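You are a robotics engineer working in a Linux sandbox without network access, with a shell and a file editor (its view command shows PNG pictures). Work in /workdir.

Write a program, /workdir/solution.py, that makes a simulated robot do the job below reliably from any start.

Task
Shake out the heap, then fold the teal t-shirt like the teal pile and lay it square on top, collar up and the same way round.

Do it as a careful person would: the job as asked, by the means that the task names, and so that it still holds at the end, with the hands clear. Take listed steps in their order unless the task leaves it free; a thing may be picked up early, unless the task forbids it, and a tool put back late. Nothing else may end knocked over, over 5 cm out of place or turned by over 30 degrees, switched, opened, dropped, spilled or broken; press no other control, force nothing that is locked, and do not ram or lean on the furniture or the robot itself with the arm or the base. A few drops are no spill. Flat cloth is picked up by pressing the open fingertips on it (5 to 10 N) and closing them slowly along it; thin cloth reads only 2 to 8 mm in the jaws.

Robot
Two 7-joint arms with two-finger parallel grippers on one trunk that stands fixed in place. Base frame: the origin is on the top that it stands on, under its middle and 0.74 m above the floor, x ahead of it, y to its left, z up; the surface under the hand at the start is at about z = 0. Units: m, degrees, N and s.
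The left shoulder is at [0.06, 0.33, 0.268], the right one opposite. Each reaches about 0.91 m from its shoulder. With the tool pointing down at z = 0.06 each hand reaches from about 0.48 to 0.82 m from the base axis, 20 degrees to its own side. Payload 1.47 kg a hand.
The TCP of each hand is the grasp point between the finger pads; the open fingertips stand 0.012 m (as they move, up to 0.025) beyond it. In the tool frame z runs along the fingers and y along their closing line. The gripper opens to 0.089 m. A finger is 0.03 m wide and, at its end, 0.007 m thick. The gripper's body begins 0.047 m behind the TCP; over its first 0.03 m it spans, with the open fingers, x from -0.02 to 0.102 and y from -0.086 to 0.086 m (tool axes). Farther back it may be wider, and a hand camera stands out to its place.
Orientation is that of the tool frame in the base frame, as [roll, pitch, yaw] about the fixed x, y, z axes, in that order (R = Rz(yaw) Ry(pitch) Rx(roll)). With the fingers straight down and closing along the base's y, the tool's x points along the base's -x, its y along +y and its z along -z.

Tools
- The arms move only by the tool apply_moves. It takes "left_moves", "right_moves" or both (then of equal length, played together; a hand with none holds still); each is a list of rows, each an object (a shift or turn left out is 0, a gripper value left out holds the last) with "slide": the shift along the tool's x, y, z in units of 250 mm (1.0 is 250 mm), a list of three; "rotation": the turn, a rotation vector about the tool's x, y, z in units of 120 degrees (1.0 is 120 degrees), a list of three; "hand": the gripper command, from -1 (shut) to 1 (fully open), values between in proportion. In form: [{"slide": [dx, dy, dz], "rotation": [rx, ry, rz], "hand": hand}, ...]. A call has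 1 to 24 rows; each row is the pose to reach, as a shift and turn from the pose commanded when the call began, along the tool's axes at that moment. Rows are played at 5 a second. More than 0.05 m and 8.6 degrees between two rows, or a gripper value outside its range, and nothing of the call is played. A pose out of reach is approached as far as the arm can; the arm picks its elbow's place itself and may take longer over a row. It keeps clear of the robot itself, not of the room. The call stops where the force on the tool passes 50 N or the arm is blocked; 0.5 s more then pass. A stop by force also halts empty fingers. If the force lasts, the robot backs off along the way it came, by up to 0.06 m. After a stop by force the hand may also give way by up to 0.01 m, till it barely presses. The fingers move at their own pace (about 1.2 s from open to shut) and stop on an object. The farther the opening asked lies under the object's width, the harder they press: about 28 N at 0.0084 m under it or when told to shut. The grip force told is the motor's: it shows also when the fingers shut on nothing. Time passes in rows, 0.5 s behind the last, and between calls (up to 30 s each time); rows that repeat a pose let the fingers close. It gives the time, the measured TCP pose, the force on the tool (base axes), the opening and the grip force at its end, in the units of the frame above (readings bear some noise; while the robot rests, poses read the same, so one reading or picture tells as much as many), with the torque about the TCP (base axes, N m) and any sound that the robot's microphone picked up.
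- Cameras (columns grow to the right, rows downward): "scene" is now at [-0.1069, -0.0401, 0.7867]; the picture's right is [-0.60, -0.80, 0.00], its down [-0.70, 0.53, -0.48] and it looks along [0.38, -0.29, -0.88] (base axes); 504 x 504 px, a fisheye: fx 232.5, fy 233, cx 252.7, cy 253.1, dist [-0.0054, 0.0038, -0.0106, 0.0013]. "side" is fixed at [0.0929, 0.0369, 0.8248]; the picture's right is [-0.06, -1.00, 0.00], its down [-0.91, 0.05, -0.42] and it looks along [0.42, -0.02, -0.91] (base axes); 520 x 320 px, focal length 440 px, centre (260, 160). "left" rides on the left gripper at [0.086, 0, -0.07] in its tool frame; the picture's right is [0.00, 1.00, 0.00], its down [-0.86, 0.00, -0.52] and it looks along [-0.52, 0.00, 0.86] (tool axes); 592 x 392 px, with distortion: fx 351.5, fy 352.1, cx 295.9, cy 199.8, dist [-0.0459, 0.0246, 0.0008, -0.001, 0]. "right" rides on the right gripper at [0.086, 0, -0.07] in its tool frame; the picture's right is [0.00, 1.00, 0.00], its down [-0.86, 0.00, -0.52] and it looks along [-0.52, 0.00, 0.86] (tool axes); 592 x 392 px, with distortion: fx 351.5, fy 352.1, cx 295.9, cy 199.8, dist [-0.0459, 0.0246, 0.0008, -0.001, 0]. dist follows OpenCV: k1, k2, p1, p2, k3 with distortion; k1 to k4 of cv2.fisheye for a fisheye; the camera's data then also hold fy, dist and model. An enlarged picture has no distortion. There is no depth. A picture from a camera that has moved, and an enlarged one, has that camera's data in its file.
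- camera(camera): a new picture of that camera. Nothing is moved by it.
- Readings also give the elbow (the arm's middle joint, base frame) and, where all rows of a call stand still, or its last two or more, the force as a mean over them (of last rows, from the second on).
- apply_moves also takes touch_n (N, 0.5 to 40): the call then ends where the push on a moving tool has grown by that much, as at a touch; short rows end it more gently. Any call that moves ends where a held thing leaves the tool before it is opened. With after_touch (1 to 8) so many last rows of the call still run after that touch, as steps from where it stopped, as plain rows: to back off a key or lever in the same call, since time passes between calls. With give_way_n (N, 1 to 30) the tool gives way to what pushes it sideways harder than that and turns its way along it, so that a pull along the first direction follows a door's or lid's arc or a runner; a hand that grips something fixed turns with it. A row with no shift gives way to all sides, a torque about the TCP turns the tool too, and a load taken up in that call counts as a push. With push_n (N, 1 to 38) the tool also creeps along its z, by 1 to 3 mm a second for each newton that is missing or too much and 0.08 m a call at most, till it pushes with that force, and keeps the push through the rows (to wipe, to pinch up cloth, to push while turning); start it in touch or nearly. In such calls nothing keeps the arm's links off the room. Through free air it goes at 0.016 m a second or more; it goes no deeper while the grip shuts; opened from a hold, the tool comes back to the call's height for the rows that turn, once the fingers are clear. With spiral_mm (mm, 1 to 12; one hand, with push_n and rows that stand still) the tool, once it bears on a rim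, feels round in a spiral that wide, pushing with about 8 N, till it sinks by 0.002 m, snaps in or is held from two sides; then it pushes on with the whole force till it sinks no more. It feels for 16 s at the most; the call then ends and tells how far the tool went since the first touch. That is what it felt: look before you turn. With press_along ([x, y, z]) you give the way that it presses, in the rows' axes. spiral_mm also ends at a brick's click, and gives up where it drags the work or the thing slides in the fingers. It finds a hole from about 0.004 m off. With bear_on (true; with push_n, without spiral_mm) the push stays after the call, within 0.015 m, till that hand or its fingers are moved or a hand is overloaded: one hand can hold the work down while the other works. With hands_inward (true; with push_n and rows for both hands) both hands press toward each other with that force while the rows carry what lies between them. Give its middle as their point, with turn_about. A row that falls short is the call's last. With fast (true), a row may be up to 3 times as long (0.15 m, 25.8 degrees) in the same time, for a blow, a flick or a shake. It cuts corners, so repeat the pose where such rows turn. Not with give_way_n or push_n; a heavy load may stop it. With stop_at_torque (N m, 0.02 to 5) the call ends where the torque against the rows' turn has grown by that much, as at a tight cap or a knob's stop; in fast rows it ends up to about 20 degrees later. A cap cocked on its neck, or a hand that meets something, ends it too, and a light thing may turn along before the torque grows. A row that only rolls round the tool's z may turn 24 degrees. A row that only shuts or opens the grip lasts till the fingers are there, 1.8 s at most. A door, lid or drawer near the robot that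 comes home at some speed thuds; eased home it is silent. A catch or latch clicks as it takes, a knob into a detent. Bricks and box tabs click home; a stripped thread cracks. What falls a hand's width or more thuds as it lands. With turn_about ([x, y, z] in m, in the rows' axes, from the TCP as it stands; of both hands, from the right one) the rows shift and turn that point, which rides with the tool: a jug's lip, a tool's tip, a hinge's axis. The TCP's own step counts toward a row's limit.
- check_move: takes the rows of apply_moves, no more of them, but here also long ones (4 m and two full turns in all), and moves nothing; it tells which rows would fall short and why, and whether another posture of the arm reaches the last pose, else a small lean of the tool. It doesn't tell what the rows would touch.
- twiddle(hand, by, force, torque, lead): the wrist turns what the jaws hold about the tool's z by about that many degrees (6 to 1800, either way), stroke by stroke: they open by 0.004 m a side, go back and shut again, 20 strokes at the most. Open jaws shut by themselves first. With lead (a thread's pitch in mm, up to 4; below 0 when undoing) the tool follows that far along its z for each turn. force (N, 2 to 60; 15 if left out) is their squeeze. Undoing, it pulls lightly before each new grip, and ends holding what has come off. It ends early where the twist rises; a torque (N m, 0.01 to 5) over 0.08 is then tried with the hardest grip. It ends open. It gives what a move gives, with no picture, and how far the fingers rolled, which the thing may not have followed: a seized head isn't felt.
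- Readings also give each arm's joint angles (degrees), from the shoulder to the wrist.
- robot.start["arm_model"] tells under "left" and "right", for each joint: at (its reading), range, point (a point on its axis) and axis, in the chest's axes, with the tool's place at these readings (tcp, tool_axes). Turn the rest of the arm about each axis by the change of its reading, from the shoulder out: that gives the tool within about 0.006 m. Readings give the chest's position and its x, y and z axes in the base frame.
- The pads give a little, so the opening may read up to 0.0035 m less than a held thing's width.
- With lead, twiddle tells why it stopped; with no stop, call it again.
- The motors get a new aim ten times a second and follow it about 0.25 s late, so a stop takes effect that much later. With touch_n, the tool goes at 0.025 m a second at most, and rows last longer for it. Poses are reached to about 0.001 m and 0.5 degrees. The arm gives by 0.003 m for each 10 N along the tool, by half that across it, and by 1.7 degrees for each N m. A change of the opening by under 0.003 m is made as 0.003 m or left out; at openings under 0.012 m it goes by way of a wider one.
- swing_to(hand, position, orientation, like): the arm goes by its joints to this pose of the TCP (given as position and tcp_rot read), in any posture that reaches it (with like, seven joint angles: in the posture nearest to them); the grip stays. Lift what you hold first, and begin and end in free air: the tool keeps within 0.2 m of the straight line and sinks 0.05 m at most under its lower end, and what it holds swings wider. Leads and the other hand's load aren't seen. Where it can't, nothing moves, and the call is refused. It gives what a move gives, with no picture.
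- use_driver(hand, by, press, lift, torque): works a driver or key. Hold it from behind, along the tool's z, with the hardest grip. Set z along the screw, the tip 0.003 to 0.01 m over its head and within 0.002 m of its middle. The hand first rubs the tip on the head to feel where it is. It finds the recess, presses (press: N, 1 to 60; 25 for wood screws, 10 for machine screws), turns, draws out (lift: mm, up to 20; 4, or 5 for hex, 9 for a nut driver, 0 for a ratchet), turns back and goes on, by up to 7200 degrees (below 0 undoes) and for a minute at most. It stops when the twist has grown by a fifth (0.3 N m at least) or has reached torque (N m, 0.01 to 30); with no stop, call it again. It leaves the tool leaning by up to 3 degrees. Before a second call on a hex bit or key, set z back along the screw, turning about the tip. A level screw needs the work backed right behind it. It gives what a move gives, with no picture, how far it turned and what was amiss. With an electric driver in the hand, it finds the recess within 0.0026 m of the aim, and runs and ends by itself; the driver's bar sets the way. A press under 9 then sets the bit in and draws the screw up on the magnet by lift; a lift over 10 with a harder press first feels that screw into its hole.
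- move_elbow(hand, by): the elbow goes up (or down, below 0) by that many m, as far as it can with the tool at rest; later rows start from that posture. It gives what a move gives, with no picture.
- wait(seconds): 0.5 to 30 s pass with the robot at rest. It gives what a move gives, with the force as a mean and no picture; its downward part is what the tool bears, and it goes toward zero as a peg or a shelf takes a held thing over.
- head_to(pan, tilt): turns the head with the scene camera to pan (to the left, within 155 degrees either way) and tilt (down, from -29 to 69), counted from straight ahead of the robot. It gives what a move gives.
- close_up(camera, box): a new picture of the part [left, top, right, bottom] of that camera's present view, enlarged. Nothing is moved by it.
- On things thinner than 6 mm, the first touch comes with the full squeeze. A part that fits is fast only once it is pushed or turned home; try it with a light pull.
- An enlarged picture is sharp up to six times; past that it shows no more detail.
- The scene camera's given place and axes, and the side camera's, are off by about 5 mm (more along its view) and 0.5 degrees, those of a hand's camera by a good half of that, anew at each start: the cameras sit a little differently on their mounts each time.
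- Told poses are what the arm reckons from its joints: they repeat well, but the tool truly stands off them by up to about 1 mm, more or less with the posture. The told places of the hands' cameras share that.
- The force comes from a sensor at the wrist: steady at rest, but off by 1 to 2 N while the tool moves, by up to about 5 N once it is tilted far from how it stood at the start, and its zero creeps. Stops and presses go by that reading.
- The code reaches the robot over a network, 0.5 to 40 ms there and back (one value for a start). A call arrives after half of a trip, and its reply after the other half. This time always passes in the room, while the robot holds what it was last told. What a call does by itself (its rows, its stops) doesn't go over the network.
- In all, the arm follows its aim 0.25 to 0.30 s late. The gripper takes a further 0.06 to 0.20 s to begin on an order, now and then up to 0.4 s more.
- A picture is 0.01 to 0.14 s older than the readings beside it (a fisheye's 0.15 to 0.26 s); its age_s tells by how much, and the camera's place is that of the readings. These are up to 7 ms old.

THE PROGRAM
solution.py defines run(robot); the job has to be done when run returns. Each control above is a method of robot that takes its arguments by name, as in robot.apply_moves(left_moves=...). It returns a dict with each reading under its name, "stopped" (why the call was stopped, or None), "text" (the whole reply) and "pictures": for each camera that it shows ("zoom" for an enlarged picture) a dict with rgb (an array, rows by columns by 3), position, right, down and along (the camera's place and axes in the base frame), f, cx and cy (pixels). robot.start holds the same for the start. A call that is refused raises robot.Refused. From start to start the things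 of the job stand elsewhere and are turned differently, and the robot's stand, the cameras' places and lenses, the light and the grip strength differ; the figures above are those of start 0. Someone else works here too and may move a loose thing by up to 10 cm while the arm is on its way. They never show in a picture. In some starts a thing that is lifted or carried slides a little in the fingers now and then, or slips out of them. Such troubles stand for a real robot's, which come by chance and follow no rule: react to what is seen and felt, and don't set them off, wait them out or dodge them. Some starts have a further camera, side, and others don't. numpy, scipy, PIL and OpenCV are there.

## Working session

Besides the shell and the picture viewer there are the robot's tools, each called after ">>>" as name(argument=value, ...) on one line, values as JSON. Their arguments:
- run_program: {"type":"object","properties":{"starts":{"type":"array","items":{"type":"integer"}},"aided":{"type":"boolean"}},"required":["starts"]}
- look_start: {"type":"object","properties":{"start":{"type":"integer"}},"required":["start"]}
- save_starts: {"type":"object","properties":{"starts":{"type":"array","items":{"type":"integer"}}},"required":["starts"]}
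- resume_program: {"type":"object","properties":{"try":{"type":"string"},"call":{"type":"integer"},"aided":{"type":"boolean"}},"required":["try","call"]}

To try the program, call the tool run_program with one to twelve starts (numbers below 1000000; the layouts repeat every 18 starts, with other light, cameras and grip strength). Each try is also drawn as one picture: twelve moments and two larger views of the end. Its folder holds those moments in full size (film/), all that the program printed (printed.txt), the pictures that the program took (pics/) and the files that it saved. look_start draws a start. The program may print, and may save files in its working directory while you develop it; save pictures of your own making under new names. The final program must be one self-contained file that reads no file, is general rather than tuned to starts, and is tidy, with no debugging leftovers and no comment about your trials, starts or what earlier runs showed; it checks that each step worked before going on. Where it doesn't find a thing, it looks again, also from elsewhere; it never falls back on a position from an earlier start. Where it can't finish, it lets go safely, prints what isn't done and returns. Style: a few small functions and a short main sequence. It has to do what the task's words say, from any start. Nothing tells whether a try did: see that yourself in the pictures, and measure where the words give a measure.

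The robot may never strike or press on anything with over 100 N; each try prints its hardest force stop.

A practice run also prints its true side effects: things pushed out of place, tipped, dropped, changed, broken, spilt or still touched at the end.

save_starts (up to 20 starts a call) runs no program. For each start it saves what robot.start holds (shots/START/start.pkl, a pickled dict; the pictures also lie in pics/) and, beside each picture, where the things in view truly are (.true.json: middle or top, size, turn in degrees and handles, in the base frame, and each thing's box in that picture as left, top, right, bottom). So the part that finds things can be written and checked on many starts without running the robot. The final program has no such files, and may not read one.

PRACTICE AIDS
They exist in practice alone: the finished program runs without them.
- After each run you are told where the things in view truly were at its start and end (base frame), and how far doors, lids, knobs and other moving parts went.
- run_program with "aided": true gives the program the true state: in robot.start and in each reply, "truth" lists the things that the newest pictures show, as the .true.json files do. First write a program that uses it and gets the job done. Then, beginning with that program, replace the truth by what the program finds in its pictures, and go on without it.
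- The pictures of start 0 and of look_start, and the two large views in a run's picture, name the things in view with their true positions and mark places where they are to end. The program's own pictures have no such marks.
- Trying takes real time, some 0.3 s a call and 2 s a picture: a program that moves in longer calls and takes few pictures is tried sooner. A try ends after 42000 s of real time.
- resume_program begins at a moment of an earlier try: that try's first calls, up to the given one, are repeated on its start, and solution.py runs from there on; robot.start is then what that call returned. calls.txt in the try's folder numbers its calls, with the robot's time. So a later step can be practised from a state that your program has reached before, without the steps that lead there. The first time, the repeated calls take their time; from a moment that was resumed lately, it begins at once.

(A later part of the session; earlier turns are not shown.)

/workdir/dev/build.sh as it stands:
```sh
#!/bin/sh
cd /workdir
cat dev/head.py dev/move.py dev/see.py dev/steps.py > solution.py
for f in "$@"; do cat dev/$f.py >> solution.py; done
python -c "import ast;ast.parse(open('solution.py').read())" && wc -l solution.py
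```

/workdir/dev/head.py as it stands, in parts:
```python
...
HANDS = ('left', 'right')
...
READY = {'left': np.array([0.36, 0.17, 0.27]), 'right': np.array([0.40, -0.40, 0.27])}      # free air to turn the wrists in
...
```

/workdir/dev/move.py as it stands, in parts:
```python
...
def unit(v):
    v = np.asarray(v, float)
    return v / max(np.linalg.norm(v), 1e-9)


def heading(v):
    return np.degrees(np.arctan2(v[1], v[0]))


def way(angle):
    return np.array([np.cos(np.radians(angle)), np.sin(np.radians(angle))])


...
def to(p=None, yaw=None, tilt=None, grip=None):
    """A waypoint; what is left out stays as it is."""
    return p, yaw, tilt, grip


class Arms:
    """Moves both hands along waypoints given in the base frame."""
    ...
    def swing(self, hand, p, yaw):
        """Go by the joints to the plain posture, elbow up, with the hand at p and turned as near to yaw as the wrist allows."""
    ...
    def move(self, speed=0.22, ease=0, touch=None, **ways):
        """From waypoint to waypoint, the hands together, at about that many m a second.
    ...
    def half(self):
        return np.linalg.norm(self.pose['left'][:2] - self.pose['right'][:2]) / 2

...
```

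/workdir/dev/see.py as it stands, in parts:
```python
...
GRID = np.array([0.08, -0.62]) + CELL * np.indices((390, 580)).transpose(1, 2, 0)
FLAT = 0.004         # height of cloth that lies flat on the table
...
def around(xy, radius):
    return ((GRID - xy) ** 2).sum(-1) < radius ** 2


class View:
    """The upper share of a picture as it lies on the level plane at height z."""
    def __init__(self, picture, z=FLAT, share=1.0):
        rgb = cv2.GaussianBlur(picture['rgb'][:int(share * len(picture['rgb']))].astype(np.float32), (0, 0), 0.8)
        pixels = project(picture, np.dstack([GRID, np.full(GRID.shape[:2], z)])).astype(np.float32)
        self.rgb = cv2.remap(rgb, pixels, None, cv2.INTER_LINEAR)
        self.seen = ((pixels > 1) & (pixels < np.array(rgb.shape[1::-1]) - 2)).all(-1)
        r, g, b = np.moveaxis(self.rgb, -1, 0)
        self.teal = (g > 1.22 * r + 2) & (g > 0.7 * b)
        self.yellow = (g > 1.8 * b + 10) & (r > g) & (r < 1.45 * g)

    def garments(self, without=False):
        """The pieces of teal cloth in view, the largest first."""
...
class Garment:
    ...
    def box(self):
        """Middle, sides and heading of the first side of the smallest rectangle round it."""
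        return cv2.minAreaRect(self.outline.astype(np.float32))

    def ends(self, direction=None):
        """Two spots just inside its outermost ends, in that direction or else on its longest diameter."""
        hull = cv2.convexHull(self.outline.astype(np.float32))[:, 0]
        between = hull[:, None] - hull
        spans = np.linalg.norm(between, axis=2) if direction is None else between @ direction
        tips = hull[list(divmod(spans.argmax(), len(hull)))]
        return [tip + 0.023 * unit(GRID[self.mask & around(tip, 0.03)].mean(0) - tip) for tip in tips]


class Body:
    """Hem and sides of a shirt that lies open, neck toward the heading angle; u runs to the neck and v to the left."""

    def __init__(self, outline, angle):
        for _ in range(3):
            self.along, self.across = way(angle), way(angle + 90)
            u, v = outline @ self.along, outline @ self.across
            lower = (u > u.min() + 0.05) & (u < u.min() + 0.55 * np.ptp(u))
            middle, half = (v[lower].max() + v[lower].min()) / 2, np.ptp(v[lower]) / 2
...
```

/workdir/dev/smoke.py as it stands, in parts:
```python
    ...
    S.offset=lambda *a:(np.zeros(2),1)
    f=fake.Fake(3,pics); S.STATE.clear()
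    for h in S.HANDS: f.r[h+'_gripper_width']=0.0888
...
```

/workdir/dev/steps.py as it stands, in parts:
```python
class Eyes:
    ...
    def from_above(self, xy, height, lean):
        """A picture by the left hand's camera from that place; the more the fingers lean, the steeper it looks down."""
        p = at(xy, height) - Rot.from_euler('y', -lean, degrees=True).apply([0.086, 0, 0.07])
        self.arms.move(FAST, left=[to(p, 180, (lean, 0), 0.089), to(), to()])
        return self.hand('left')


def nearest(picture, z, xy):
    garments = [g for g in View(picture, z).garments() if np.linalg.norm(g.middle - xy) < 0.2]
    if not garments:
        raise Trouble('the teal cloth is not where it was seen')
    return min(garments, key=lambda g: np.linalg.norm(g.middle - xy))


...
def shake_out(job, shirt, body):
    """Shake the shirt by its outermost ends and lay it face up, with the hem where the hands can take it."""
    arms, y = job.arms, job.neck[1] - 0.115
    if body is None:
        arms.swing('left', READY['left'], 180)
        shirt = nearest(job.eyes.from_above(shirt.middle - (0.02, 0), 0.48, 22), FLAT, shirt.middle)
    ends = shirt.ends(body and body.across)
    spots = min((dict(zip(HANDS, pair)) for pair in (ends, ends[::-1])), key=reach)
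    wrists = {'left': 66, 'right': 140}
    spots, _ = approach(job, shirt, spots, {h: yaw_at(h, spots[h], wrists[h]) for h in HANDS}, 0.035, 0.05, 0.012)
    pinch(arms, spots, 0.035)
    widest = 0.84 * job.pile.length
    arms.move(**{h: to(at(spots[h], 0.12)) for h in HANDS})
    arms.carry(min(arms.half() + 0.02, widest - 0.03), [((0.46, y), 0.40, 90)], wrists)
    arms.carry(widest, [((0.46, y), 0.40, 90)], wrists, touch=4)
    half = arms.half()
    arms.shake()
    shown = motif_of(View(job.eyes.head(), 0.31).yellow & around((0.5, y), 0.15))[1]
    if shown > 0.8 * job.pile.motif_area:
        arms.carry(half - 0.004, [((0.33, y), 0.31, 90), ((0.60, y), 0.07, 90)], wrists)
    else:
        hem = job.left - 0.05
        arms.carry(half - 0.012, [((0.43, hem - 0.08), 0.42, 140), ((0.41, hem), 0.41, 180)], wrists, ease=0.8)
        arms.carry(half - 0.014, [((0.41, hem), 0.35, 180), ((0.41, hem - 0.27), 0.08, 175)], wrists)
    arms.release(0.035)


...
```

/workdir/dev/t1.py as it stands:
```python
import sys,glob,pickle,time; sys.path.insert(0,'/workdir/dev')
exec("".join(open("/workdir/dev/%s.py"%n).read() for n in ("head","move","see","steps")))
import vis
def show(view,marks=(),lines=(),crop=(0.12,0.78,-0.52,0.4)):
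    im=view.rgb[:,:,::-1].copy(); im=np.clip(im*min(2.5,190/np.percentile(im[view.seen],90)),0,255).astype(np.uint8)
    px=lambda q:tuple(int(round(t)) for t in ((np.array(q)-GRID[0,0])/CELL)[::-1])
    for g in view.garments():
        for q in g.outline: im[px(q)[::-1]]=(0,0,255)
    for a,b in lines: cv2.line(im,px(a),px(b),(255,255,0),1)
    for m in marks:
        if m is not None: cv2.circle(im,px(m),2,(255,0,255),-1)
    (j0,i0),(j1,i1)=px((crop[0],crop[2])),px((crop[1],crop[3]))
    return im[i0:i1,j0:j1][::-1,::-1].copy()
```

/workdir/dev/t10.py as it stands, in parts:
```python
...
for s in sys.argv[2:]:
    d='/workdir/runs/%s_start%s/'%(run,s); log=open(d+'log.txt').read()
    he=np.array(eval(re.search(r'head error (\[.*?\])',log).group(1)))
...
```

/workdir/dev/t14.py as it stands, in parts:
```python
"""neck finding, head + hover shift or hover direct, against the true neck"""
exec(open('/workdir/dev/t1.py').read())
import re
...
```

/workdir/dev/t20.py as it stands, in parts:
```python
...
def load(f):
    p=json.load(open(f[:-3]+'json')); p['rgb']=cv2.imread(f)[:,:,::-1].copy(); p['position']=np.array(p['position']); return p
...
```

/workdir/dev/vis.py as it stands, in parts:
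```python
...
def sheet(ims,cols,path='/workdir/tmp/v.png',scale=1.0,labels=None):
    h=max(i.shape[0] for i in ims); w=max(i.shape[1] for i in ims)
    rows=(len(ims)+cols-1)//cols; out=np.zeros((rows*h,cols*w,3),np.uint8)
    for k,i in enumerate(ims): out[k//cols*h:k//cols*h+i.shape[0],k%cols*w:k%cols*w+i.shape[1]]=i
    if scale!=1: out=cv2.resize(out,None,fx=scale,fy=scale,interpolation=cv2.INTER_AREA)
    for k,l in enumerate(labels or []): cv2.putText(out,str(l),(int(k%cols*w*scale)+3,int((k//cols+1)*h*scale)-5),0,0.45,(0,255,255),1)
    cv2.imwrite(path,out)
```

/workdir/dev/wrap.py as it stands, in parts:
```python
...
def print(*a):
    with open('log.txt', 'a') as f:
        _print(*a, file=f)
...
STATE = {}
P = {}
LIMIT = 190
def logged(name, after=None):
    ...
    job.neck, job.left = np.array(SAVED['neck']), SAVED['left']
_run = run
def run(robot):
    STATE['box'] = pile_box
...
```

```bash
cd /workdir; python - <<'E'
s=open('dev/see.py').read()
def rep(a,b):
    global s
    assert s.count(a)==1,(a,s.count(a))
    s=s.replace(a,b)
rep("(r > g) & (r < 1.45 * g)","(r > 0.95 * g) & (r < 1.55 * g)")
rep(s[s.index("    def ends(self"):s.index("class Body")],'''    def ends(self, direction=None):
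        """Two spots just inside its outermost ends, in that direction or else on its longest diameter."""
        hull = cv2.convexHull(self.outline.astype(np.float32))[:, 0]
        between = hull[:, None] - hull
        spans = np.linalg.norm(between, axis=2) if direction is None else between @ direction
        tips = hull[list(divmod(spans.argmax(), len(hull)))]
        return [tip + 0.023 * unit(GRID[self.mask & around(tip, 0.03)].mean(0) - tip) for tip in tips]

    def pairs(self):
        """Pairs of spots to spread it by: its ends while it is bunched up, else one of them and the corner between."""
        first, last = self.ends()
        aside = way(heading(last - first) + 90)
        corner = max(self.ends(aside), key=lambda spot: abs((spot - first) @ aside))
        return [(first, last)] if self.area < 0.06 else [(first, corner), (last, corner)]


''')
open('dev/see.py','w').write(s)
s=open('dev/steps.py').read()
rep('''    if body is None:
        arms.swing('left', READY['left'], 180)
        shirt = nearest(job.eyes.from_above(shirt.middle - (0.02, 0), 0.48, 22), FLAT, shirt.middle)
    ends = shirt.ends(body and body.across)
    spots = min((dict(zip(HANDS, pair)) for pair in (ends, ends[::-1])), key=reach)
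''','''    if max(shirt.box()[1]) < 0.3:
        arms.swing('left', READY['left'], 180)
        shirt = nearest(job.eyes.from_above(shirt.middle - (0.02, 0), 0.48, 22), FLAT, shirt.middle)
    pairs = [shirt.ends(body.across)] if body else shirt.pairs()
    spots = min((dict(zip(HANDS, pair[::order])) for pair in pairs for order in (1, -1)), key=reach)
''')
rep("    widest = 0.84 * job.pile.length\n","    widest = np.clip(arms.half(), 0.84 * job.pile.length, 0.23)\n")
open('dev/steps.py','w').write(s)
w=open('dev/wrap.py').read()
w=w.replace("_run = run\n",'''_check = Arms.check_hold
def check_hold(arms):
    tag = STATE['robot'].tag
    STATE[tag] = STATE.get(tag, 0) + 1
    if 'slip' in P and P['slip'][:2] == (tag, STATE[tag]):
        print('INJECTED SLIP', P['slip'])
        arms.move(**{h: [to(grip=0.03), to(), to(), to(), to(), to()] for h in P['slip'][2]})
        arms.move(**{h: [to(grip=0)] for h in P['slip'][2]})
    _check(arms)
Arms.check_hold = check_hold
_run = run
''').replace("LIMIT = 190","LIMIT = 330")
open('dev/wrap.py','w').write(w)
E
cat > dev/var.py <<'E'

VAR = {0: dict(slip=('shake_out', 3, ['left'])), 3: dict(slip=('lay_flat', 2, ['right'])), 8: dict(slip=('tuck', 1, ['left'])),
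       1: dict(slip=('lift_strip', 1, ['left'])), 2: dict(slip=('tuck', 3, ['right'])), 11: dict(slip=('lay_flat', 2, ['left', 'right']))}
E
dev/build.sh var wrap; sed -i 's/fake.Fake(3,pics)/fake.Fake(12,pics)/' dev/smoke.py;  python dev/smoke.py | tail -4 | cut -c1-200; python - <<'E'
import sys,glob,pickle; sys.path.insert(0,'/workdir/dev')
exec("".join(open("/workdir/dev/%s.py"%n).read() for n in ("head","move","see","steps")))
out=[]
for d in sorted(glob.glob('/workdir/runs/01[7-9]_start*/')+glob.glob('/workdir/runs/020_start*/')):
    p=pickle.load(open(sorted(glob.glob(d+'*look_scene.pkl'))[0],'rb'))[0]
    g=min(View(p).garments()[:2],key=lambda g:g.middle[1]); out.append((round(max(g.box()[1]),3),round(g.area,3)))
print(max(out),max(o[1] for o in out))
E
```

```text
905 solution.py
The shirt lies folded on the pile.
END neck [0.206, -0.3, 0.005] corners [[0.187, -0.319, 0.002], [0.292, -0.123, 0.004], [0.237, -0.104, 0.004], [0.105, -0.285, 0.008]] own [[0.188, -0.137, 0.001], [0.212, -0.205, 0.001], [0.124, -0.2

169.75000000000003 113
(0.245, np.float64(0.029)) 0.033
```

>>> run_program(starts=[54,57,44,55,56,65], aided=true)

```text
start 54: the program ran to its end; ended at 342 s after 191 calls; force stops 0; side effects: none; picture: runs/025_start54/film.png
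truly, at the start (base frame, m): teal t-shirt middle [0.441, -0.067, 0.032], its own corners (two of the hem, then the upper outer ends) [[0.445, -0.146, 0.001], [0.436, -0.074, 0.001], [0.539, -0.018, 0.001], [0.364, -0.122, 0.001]], the middle of its top edge [0.463, 0.017, 0.005], 21% lying open; folded teal t-shirt middle [0.304, 0.184, 0.031], turned -110.0 degrees; folded teal t-shirt middle [0.303, 0.19, 0.01], turned -113.0 degrees; storm peg middle [0.36, 0.37, 0.008], turned -82.0 degrees; storm peg middle [0.42, 0.37, 0.008], turned -100.0 degrees; laundry tray middle [0.619, 0.245, 0.03], turned -90.0 degrees; peg tin middle [0.25, 0.37, 0.02], turned -90.0 degrees; folded orange shorts middle [0.329, -0.624, 0.024], turned -89.0 degrees
truly, at the end (base frame, m): teal t-shirt middle [0.465, -0.168, 0.011], its own corners (two of the hem, then the upper outer ends) [[0.647, -0.01, 0.007], [0.339, 0.028, 0.002], [0.295, -0.23, 0.017], [0.522, -0.264, 0.011]], the middle of its top edge [0.466, -0.282, 0.002], 66% lying open; folded orange shorts middle [0.329, -0.624, 0.024], turned -89.0 degrees; storm peg middle [0.36, 0.37, 0.008], turned -82.0 degrees; folded orange shorts middle [0.309, -0.627, 0.008], turned -91.0 degrees; peg tin middle [0.25, 0.37, 0.02], turned -90.0 degrees; storm peg middle [0.42, 0.37, 0.008], turned -100.0 degrees; folded teal t-shirt middle [0.304, 0.184, 0.031], turned -110.0 degrees; folded teal t-shirt middle [0.303, 0.19, 0.01], turned -113.0 degrees; orange shorts middle [0.613, -0.6, 0.038], its own corners (two of the hem, then the upper outer ends) [[0.568, -0.589, 0.005], [0.577, -0.719, 0.005], [0.681, -0.718, 0.01], [0.707, -0.57, 0.006]], the middle of its top edge [0.634, -0.675, 0.005], 18% lying open;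 laundry tray middle [0.62, -0.62, 0.03], turned -90.0 degrees; laundry tray middle [0.619, 0.245, 0.03], turned -90.0 degrees
Traceback (most recent call last):
  File "solution.py", line 894, in run
    _run(STATE['robot'])
    ~~~~^^^^^^^^^^^^^^^^
  File "solution.py", line 757, in run
    stacked = stacked or next_step(job, failures >= 2)
                         ~~~~~~~~~^^^^^^^^^^^^^^^^^^^^
  File "solution.py", line 720, in next_step
    shirt, body = job.look()
                  ~~~~~~~~^^
  File "solution.py", line 829, in look
    raise RuntimeError('time limit')
RuntimeError: time limit

Trying again: the shirt has slipped out of a hand
END neck [0.306, -0.389, 0.002] corners [[0.404, -0.373, 0.022], [0.385, -0.072, 0.007], [0.079, -0.128, 0.002], [0.116, -0.405, 0.011]] own [[0.385, -0.072, 0.007], [0.082, -0.14, 0.002], [0.127, -0.398, 0.017], [0.352, -0.354, 0.011]] 0.063

start 57: the program ran to its end; ended at 177 s after 106 calls; force stops 0; side effects: none; picture: runs/025_start57/film.png
truly, at the start (base frame, m): teal t-shirt middle [0.459, -0.073, 0.032], its own corners (two of the hem, then the upper outer ends) [[0.455, 0.006, 0.001], [0.464, -0.066, 0.001], [0.361, -0.123, 0.001], [0.536, -0.018, 0.001]], the middle of its top edge [0.437, -0.157, 0.005], 20% lying open; folded teal t-shirt middle [0.306, 0.182, 0.031], turned -103.0 degrees; folded teal t-shirt middle [0.304, 0.184, 0.01], turned -105.0 degrees; laundry tray middle [0.61, 0.212, 0.03], turned -91.0 degrees; storm peg middle [0.36, 0.37, 0.008], turned -82.0 degrees; storm peg middle [0.42, 0.37, 0.008], turned -100.0 degrees; peg tin middle [0.25, 0.37, 0.02], turned -90.0 degrees
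truly, at the end (base frame, m): teal t-shirt middle [0.302, 0.185, 0.055], its own corners (two of the hem, then the upper outer ends) [[0.396, 0.23, 0.048], [0.368, 0.123, 0.047], [0.344, 0.163, 0.052], [0.339, 0.204, 0.054]], the middle of its top edge [0.409, 0.16, 0.043], 30% lying open; folded orange shorts middle [0.329, -0.624, 0.024], turned -89.0 degrees; storm peg middle [0.36, 0.37, 0.008], turned -82.0 degrees; folded orange shorts middle [0.309, -0.627, 0.008], turned -91.0 degrees; peg tin middle [0.25, 0.37, 0.02], turned -90.0 degrees; storm peg middle [0.42, 0.37, 0.008], turned -100.0 degrees; folded teal t-shirt middle [0.306, 0.182, 0.031], turned -103.0 degrees; folded teal t-shirt middle [0.304, 0.184, 0.01], turned -105.0 degrees; orange shorts middle [0.613, -0.6, 0.038], its own corners (two of the hem, then the upper outer ends) [[0.568, -0.589, 0.005], [0.577, -0.719, 0.005], [0.681, -0.718, 0.01], [0.707, -0.57, 0.006]], the middle of its top edge [0.634, -0.675, 0.005], 18% lying open; laundry tray middle [0.62, -0.62, 0.03], turned -90.0 degrees
The shirt lies folded on the pile.
END neck [0.102, -0.001, 0.043] corners [[0.098, -0.098, 0.048], [0.098, 0.092, 0.064], [-0.105, 0.085, 0.068], [-0.102, -0.093, 0.057]] own [[0.075, 0.064, 0.048], [0.07, -0.046, 0.047], [0.038, -0.012, 0.052], [0.025, 0.027, 0.054]] 0.078

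start 44: the program ran to its end; ended at 177 s after 108 calls; force stops 0; side effects: none; picture: runs/025_start44/film.png
truly, at the start (base frame, m): teal t-shirt middle [0.441, -0.067, 0.032], its own corners (two of the hem, then the upper outer ends) [[0.445, -0.146, 0.001], [0.436, -0.074, 0.001], [0.539, -0.018, 0.001], [0.364, -0.122, 0.001]], the middle of its top edge [0.463, 0.017, 0.005], 21% lying open; folded teal t-shirt middle [0.302, 0.167, 0.031], turned -69.0 degrees; folded teal t-shirt middle [0.3, 0.171, 0.01], turned -71.0 degrees; laundry tray middle [0.603, 0.247, 0.03], turned -93.0 degrees; storm peg middle [0.42, 0.37, 0.008], turned -100.0 degrees; storm peg middle [0.36, 0.37, 0.008], turned -82.0 degrees; peg tin middle [0.25, 0.37, 0.02], turned -90.0 degrees; orange shorts middle [0.613, -0.6, 0.038], its own corners (two of the hem, then the upper outer ends) [[0.568, -0.589, 0.005], [0.577, -0.719, 0.005], [0.681, -0.718, 0.01], [0.707, -0.57, 0.006]], the middle of its top edge [0.634, -0.675, 0.005], 18% lying open; folded orange shorts middle [0.329, -0.624, 0.024], turned -89.0 degrees; folded orange shorts middle [0.309, -0.627, 0.008], turned -91.0 degrees; laundry tray middle [0.62, -0.62, 0.03], turned -90.0 degrees
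truly, at the end (base frame, m): teal t-shirt middle [0.296, 0.163, 0.056], its own corners (two of the hem, then the upper outer ends) [[0.356, 0.261, 0.046], [0.365, 0.152, 0.065], [0.343, 0.156, 0.06], [0.341, 0.186, 0.054]], the middle of its top edge [0.398, 0.207, 0.043], 28% lying open; folded orange shorts middle [0.329, -0.624, 0.024], turned -89.0 degrees; storm peg middle [0.36, 0.37, 0.008], turned -82.0 degrees; folded orange shorts middle [0.309, -0.627, 0.008], turned -91.0 degrees; peg tin middle [0.25, 0.37, 0.02], turned -90.0 degrees; storm peg middle [0.42, 0.37, 0.008], turned -100.0 degrees; folded teal t-shirt middle [0.302, 0.167, 0.031], turned -69.0 degrees; folded teal t-shirt middle [0.3, 0.171, 0.01], turned -71.0 degrees; orange shorts middle [0.613, -0.6, 0.038], its own corners (two of the hem, then the upper outer ends) [[0.568, -0.589, 0.005], [0.577, -0.719, 0.005], [0.681, -0.718, 0.01], [0.707, -0.57, 0.006]], the middle of its top edge [0.634, -0.675, 0.005], 18% lying open; laundry tray middle [0.62, -0.62, 0.03], turned -90.0 degrees; laundry tray middle [0.603, 0.247, 0.03], turned -93.0 degrees
The shirt lies folded on the pile.
END neck [0.1, 0.002, 0.043] corners [[-0.112, -0.083, 0.058], [0.1, -0.077, 0.071], [0.085, 0.096, 0.059], [-0.12, 0.077, 0.058]] own [[0.081, 0.068, 0.046], [0.049, -0.037, 0.065], [0.03, -0.025, 0.06], [0.039, 0.004, 0.054]] 0.081

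start 55: the program ran to its end; ended at 305 s after 205 calls; force stops 0; side effects: none; picture: runs/025_start55/film.png
truly, at the start (base frame, m): teal t-shirt middle [0.441, 0.033, 0.032], its own corners (two of the hem, then the upper outer ends) [[0.445, -0.046, 0.001], [0.436, 0.026, 0.001], [0.539, 0.082, 0.001], [0.364, -0.022, 0.001]], the middle of its top edge [0.463, 0.117, 0.005], 21% lying open; folded teal t-shirt middle [0.32, 0.274, 0.031], turned -91.0 degrees; folded teal t-shirt middle [0.318, 0.276, 0.01], turned -93.0 degrees; laundry tray middle [0.597, 0.339, 0.03], turned -88.0 degrees; storm peg middle [0.36, 0.47, 0.008], turned -82.0 degrees; storm peg middle [0.42, 0.47, 0.008], turned -100.0 degrees
truly, at the end (base frame, m): teal t-shirt middle [0.495, -0.127, 0.021], its own corners (two of the hem, then the upper outer ends) [[0.359, -0.146, 0.002], [0.445, -0.144, 0.002], [0.466, -0.125, 0.03], [0.336, -0.053, 0.001]], the middle of its top edge [0.494, -0.131, 0.006], 27% lying open; folded orange shorts middle [0.329, -0.524, 0.024], turned -89.0 degrees; folded orange shorts middle [0.309, -0.527, 0.008], turned -91.0 degrees; storm peg middle [0.36, 0.47, 0.008], turned -82.0 degrees; peg tin middle [0.25, 0.47, 0.02], turned -90.0 degrees; folded teal t-shirt middle [0.32, 0.274, 0.031], turned -91.0 degrees; storm peg middle [0.42, 0.47, 0.008], turned -100.0 degrees; folded teal t-shirt middle [0.318, 0.276, 0.01], turned -93.0 degrees; orange shorts middle [0.613, -0.5, 0.038], its own corners (two of the hem, then the upper outer ends) [[0.568, -0.489, 0.005], [0.577, -0.619, 0.005], [0.681, -0.618, 0.01], [0.707, -0.47, 0.006]], the middle of its top edge [0.634, -0.575, 0.005], 18% lying open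; laundry tray middle [0.597, 0.339, 0.03], turned -88.0 degrees; laundry tray middle [0.62, -0.52, 0.03], turned -90.0 degrees
Trying again: the shirt has slipped out of a hand
Trying again: the shirt has been moved
Trying again: the shirt has been moved
Trying again: the shirt has been moved
Trying again: the shirt has been moved
Trying again: the shirt has been moved
Trying again: the shirt has been moved
Trying again: the shirt has been moved
Trying again: the shirt has been moved
Trying again: the shirt has been moved
Not done: the shirt is not folded and not on the pile.
END neck [0.166, -0.407, 0.006] corners [[0.22, -0.474, 0.012], [0.301, -0.437, 0.025], [0.083, -0.272, 0.002], [0.028, -0.42, 0.012]] own [[0.031, -0.42, 0.002], [0.117, -0.419, 0.002], [0.138, -0.4, 0.03], [0.009, -0.326, 0.001]] 0.066

start 56: the program ran to its end; ended at 293 s after 212 calls; force stops 0; side effects: none; picture: runs/025_start56/film.png
truly, at the start (base frame, m): teal t-shirt middle [0.441, -0.067, 0.032], its own corners (two of the hem, then the upper outer ends) [[0.445, -0.146, 0.001], [0.436, -0.074, 0.001], [0.539, -0.018, 0.001], [0.364, -0.122, 0.001]], the middle of its top edge [0.463, 0.017, 0.005], 21% lying open; folded teal t-shirt middle [0.328, 0.176, 0.031], turned -85.0 degrees; folded teal t-shirt middle [0.328, 0.182, 0.01], turned -87.0 degrees
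truly, at the end (base frame, m): teal t-shirt middle [0.357, -0.232, 0.016], its own corners (two of the hem, then the upper outer ends) [[0.53, -0.295, 0.014], [0.535, -0.158, 0.01], [0.236, -0.198, 0.031], [0.297, -0.117, 0.002]], the middle of its top edge [0.163, -0.225, 0.02], 32% lying open; folded orange shorts middle [0.329, -0.624, 0.024], turned -89.0 degrees; folded orange shorts middle [0.309, -0.627, 0.008], turned -91.0 degrees; storm peg middle [0.36, 0.37, 0.008], turned -82.0 degrees; peg tin middle [0.25, 0.37, 0.02], turned -90.0 degrees; storm peg middle [0.42, 0.37, 0.008], turned -100.0 degrees; folded teal t-shirt middle [0.328, 0.176, 0.031], turned -85.0 degrees; folded teal t-shirt middle [0.328, 0.182, 0.01], turned -87.0 degrees; orange shorts middle [0.613, -0.6, 0.038], its own corners (two of the hem, then the upper outer ends) [[0.568, -0.589, 0.005], [0.577, -0.719, 0.005], [0.681, -0.718, 0.01], [0.707, -0.57, 0.006]], the middle of its top edge [0.634, -0.675, 0.005], 18% lying open; laundry tray middle [0.62, -0.62, 0.03], turned -90.0 degrees; laundry tray middle [0.62, 0.26, 0.03], turned -90.0 degrees
 arm can: row 1 (row 1: the arm would meet the other arm; short by 0.039 m and 0.0 degrees)
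Trying again: left hand out of reach, approached as far as the arm can: row 1 (row 1: the arm would meet the other arm; short by 0.037 m and 0.0 degrees)
Trying again: left hand out of reach, approached as far as the arm can: row 1 (row 1: the arm would meet the other arm; short by 0.036 m and 0.0 degrees)
Not done: the shirt is not folded and not on the pile.
END neck [-0.205, -0.383, 0.02] corners [[0.164, -0.488, 0.017], [0.191, -0.37, 0.012], [-0.208, -0.373, 0.017], [-0.171, -0.446, 0.032]] own [[0.153, -0.489, 0.014], [0.172, -0.354, 0.01], [-0.13, -0.364, 0.031], [-0.061, -0.289, 0.002]] 0.048

start 65: the program ran to its end; ended at 176 s after 106 calls; force stops 0; side effects: none; picture: runs/025_start65/film.png
truly, at the start (base frame, m): teal t-shirt middle [0.459, -0.073, 0.032], its own corners (two of the hem, then the upper outer ends) [[0.455, 0.006, 0.001], [0.464, -0.066, 0.001], [0.361, -0.123, 0.001], [0.536, -0.018, 0.001]], the middle of its top edge [0.437, -0.157, 0.005], 20% lying open; folded teal t-shirt middle [0.324, 0.196, 0.031], turned -103.0 degrees; folded teal t-shirt middle [0.323, 0.197, 0.01], turned -106.0 degrees; folded orange shorts middle [0.329, -0.624, 0.024], turned -89.0 degrees; folded orange shorts middle [0.309, -0.627, 0.008], turned -91.0 degrees; orange shorts middle [0.613, -0.6, 0.038], its own corners (two of the hem, then the upper outer ends) [[0.568, -0.589, 0.005], [0.577, -0.719, 0.005], [0.681, -0.718, 0.01], [0.707, -0.57, 0.006]], the middle of its top edge [0.634, -0.675, 0.005], 18% lying open; laundry tray middle [0.607, 0.254, 0.03], turned -89.0 degrees; storm peg middle [0.36, 0.37, 0.008], turned -82.0 degrees; storm peg middle [0.42, 0.37, 0.008], turned -100.0 degrees
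truly, at the end (base frame, m): teal t-shirt middle [0.314, 0.199, 0.055], its own corners (two of the hem, then the upper outer ends) [[0.409, 0.247, 0.047], [0.371, 0.162, 0.056], [0.346, 0.164, 0.058], [0.359, 0.211, 0.046]], the middle of its top edge [0.427, 0.181, 0.043], 29% lying open; folded orange shorts middle [0.329, -0.624, 0.024], turned -89.0 degrees; storm peg middle [0.36, 0.37, 0.008], turned -82.0 degrees; folded orange shorts middle [0.309, -0.627, 0.008], turned -91.0 degrees; peg tin middle [0.25, 0.37, 0.02], turned -90.0 degrees; storm peg middle [0.42, 0.37, 0.008], turned -100.0 degrees; folded teal t-shirt middle [0.324, 0.196, 0.031], turned -103.0 degrees; folded teal t-shirt middle [0.323, 0.197, 0.01], turned -106.0 degrees; orange shorts middle [0.613, -0.6, 0.038], its own corners (two of the hem, then the upper outer ends) [[0.568, -0.589, 0.005], [0.577, -0.719, 0.005], [0.681, -0.718, 0.01], [0.707, -0.57, 0.006]], the middle of its top edge [0.634, -0.675, 0.005], 18% lying open; laundry tray middle [0.62, -0.62, 0.03], turned -90.0 degrees; laundry tray middle [0.607, 0.254, 0.03], turned -89.0 degrees
The shirt lies folded on the pile.
END neck [0.101, 0.008, 0.043] corners [[0.098, -0.096, 0.049], [0.091, 0.092, 0.061], [-0.117, 0.076, 0.059], [-0.11, -0.079, 0.059]] own [[0.069, 0.068, 0.047], [0.05, -0.023, 0.056], [0.026, -0.027, 0.058], [0.028, 0.022, 0.046]] 0.079
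```

```bash
cd /workdir; cat > dev/t23.py <<'E'
"""t23.py RUN starts: all looks in a row per start"""
exec(open('/workdir/dev/t1.py').read())
import re
ims=[];labels=[];N=int(sys.argv[2])
for s in sys.argv[3:]:
    d='/workdir/runs/%s_start%s/'%(sys.argv[1],s); log=open(d+'log.txt').read()
    print(s,' '.join(re.sub(r'LOOK area (\S+) motif (?:False|\[.*?\]) (\S+)(?: fault (\S+) w (\S+) head (\S+) len (\S+))?.*',r'(\1 \2 \3 \4 \5 \6)',l.strip())[:60] for l in log.splitlines() if l.startswith(('LOOK','==','Trying','INJ','While','Not','Runtime'))))
    fs=sorted(glob.glob(d+'*look_scene.pkl'))[1:][-N:]
    for k in range(-(-len(fs)//N)*N):
        if k<len(fs):
            p=pickle.load(open(fs[k],'rb'))[0]; im=show(View(p),crop=(0.1,0.8,-0.55,0.2)); ims.append(cv2.resize(im,(214,200),interpolation=cv2.INTER_AREA)); labels.append(s+' '+fs[k].split('/')[-1][:4])
        else: ims.append(np.zeros((200,214,3),np.uint8)); labels.append('')
vis.sheet(ims,N,labels=labels)
E
python dev/t23.py 022 8 54 57 44 55 56 65
```

```text
Traceback (most recent call last):
  File "/workdir/dev/t23.py", line 6, in <module>
    d='/workdir/runs/%s_start%s/'%(sys.argv[1],s); log=open(d+'log.txt').read()
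                                                       ~~~~^^^^^^^^^^^^^
FileNotFoundError: [Errno 2] No such file or directory: '/workdir/runs/022_start54/log.txt'
```

View /workdir/tmp/v.png

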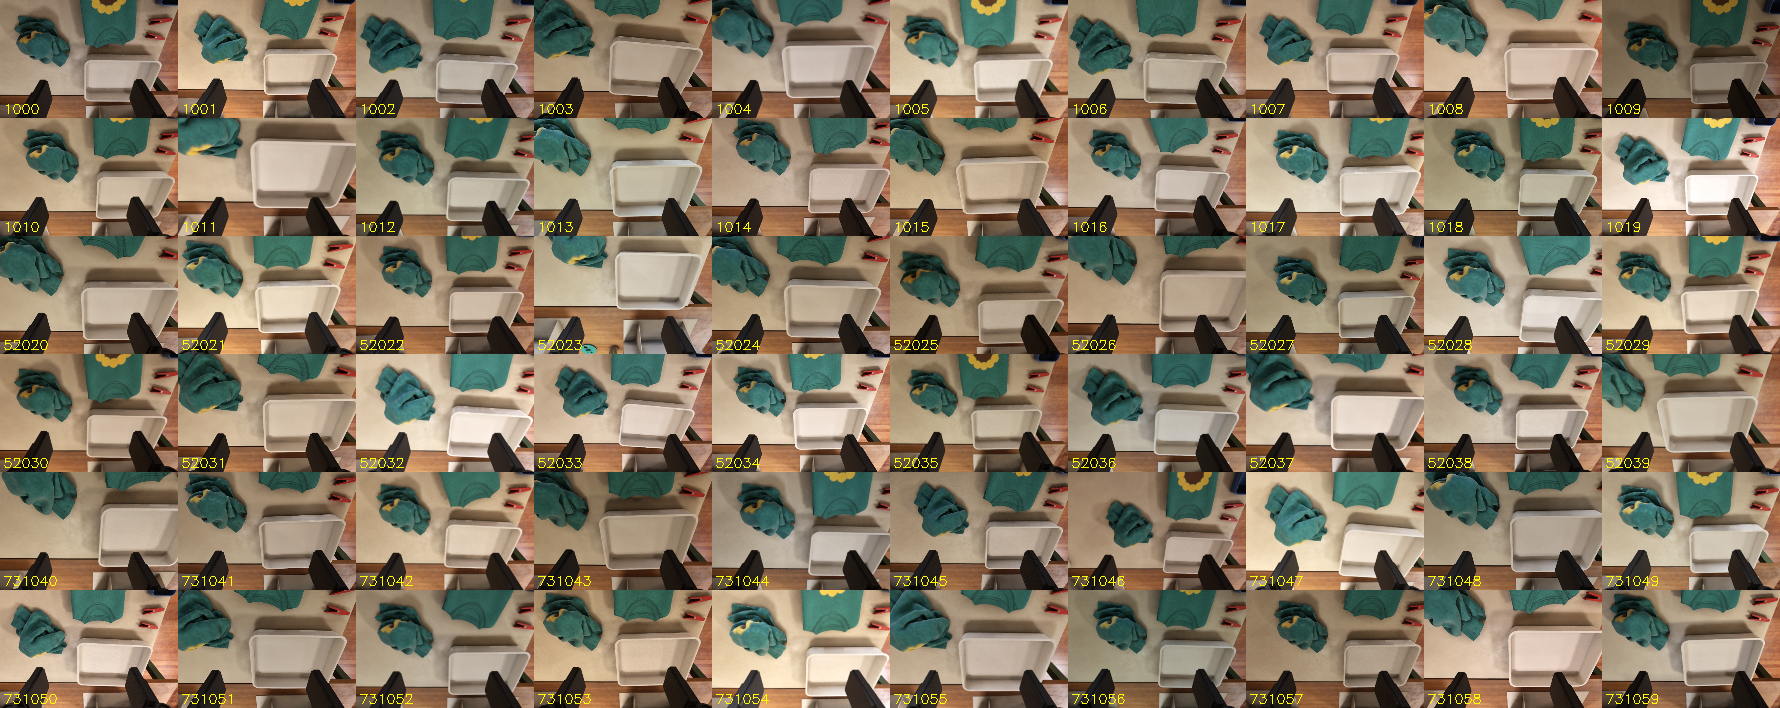

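```bash
cd /workdir; ls; cat dev/build.sh; wc -l dev/head.py dev/move.py dev/see.py dev/steps.py
```

```text
dev
pics
runs
shots
solution.py
start0
tmp
#!/bin/sh
cd /workdir
cat dev/head.py dev/move.py dev/see.py dev/steps.py > solution.py
for f in "$@"; do cat dev/$f.py >> solution.py; done
python -c "import ast;ast.parse(open('solution.py').read())" && wc -l solution.py
   22 dev/head.py
  201 dev/move.py
  182 dev/see.py
  362 dev/steps.py
  767 total
```

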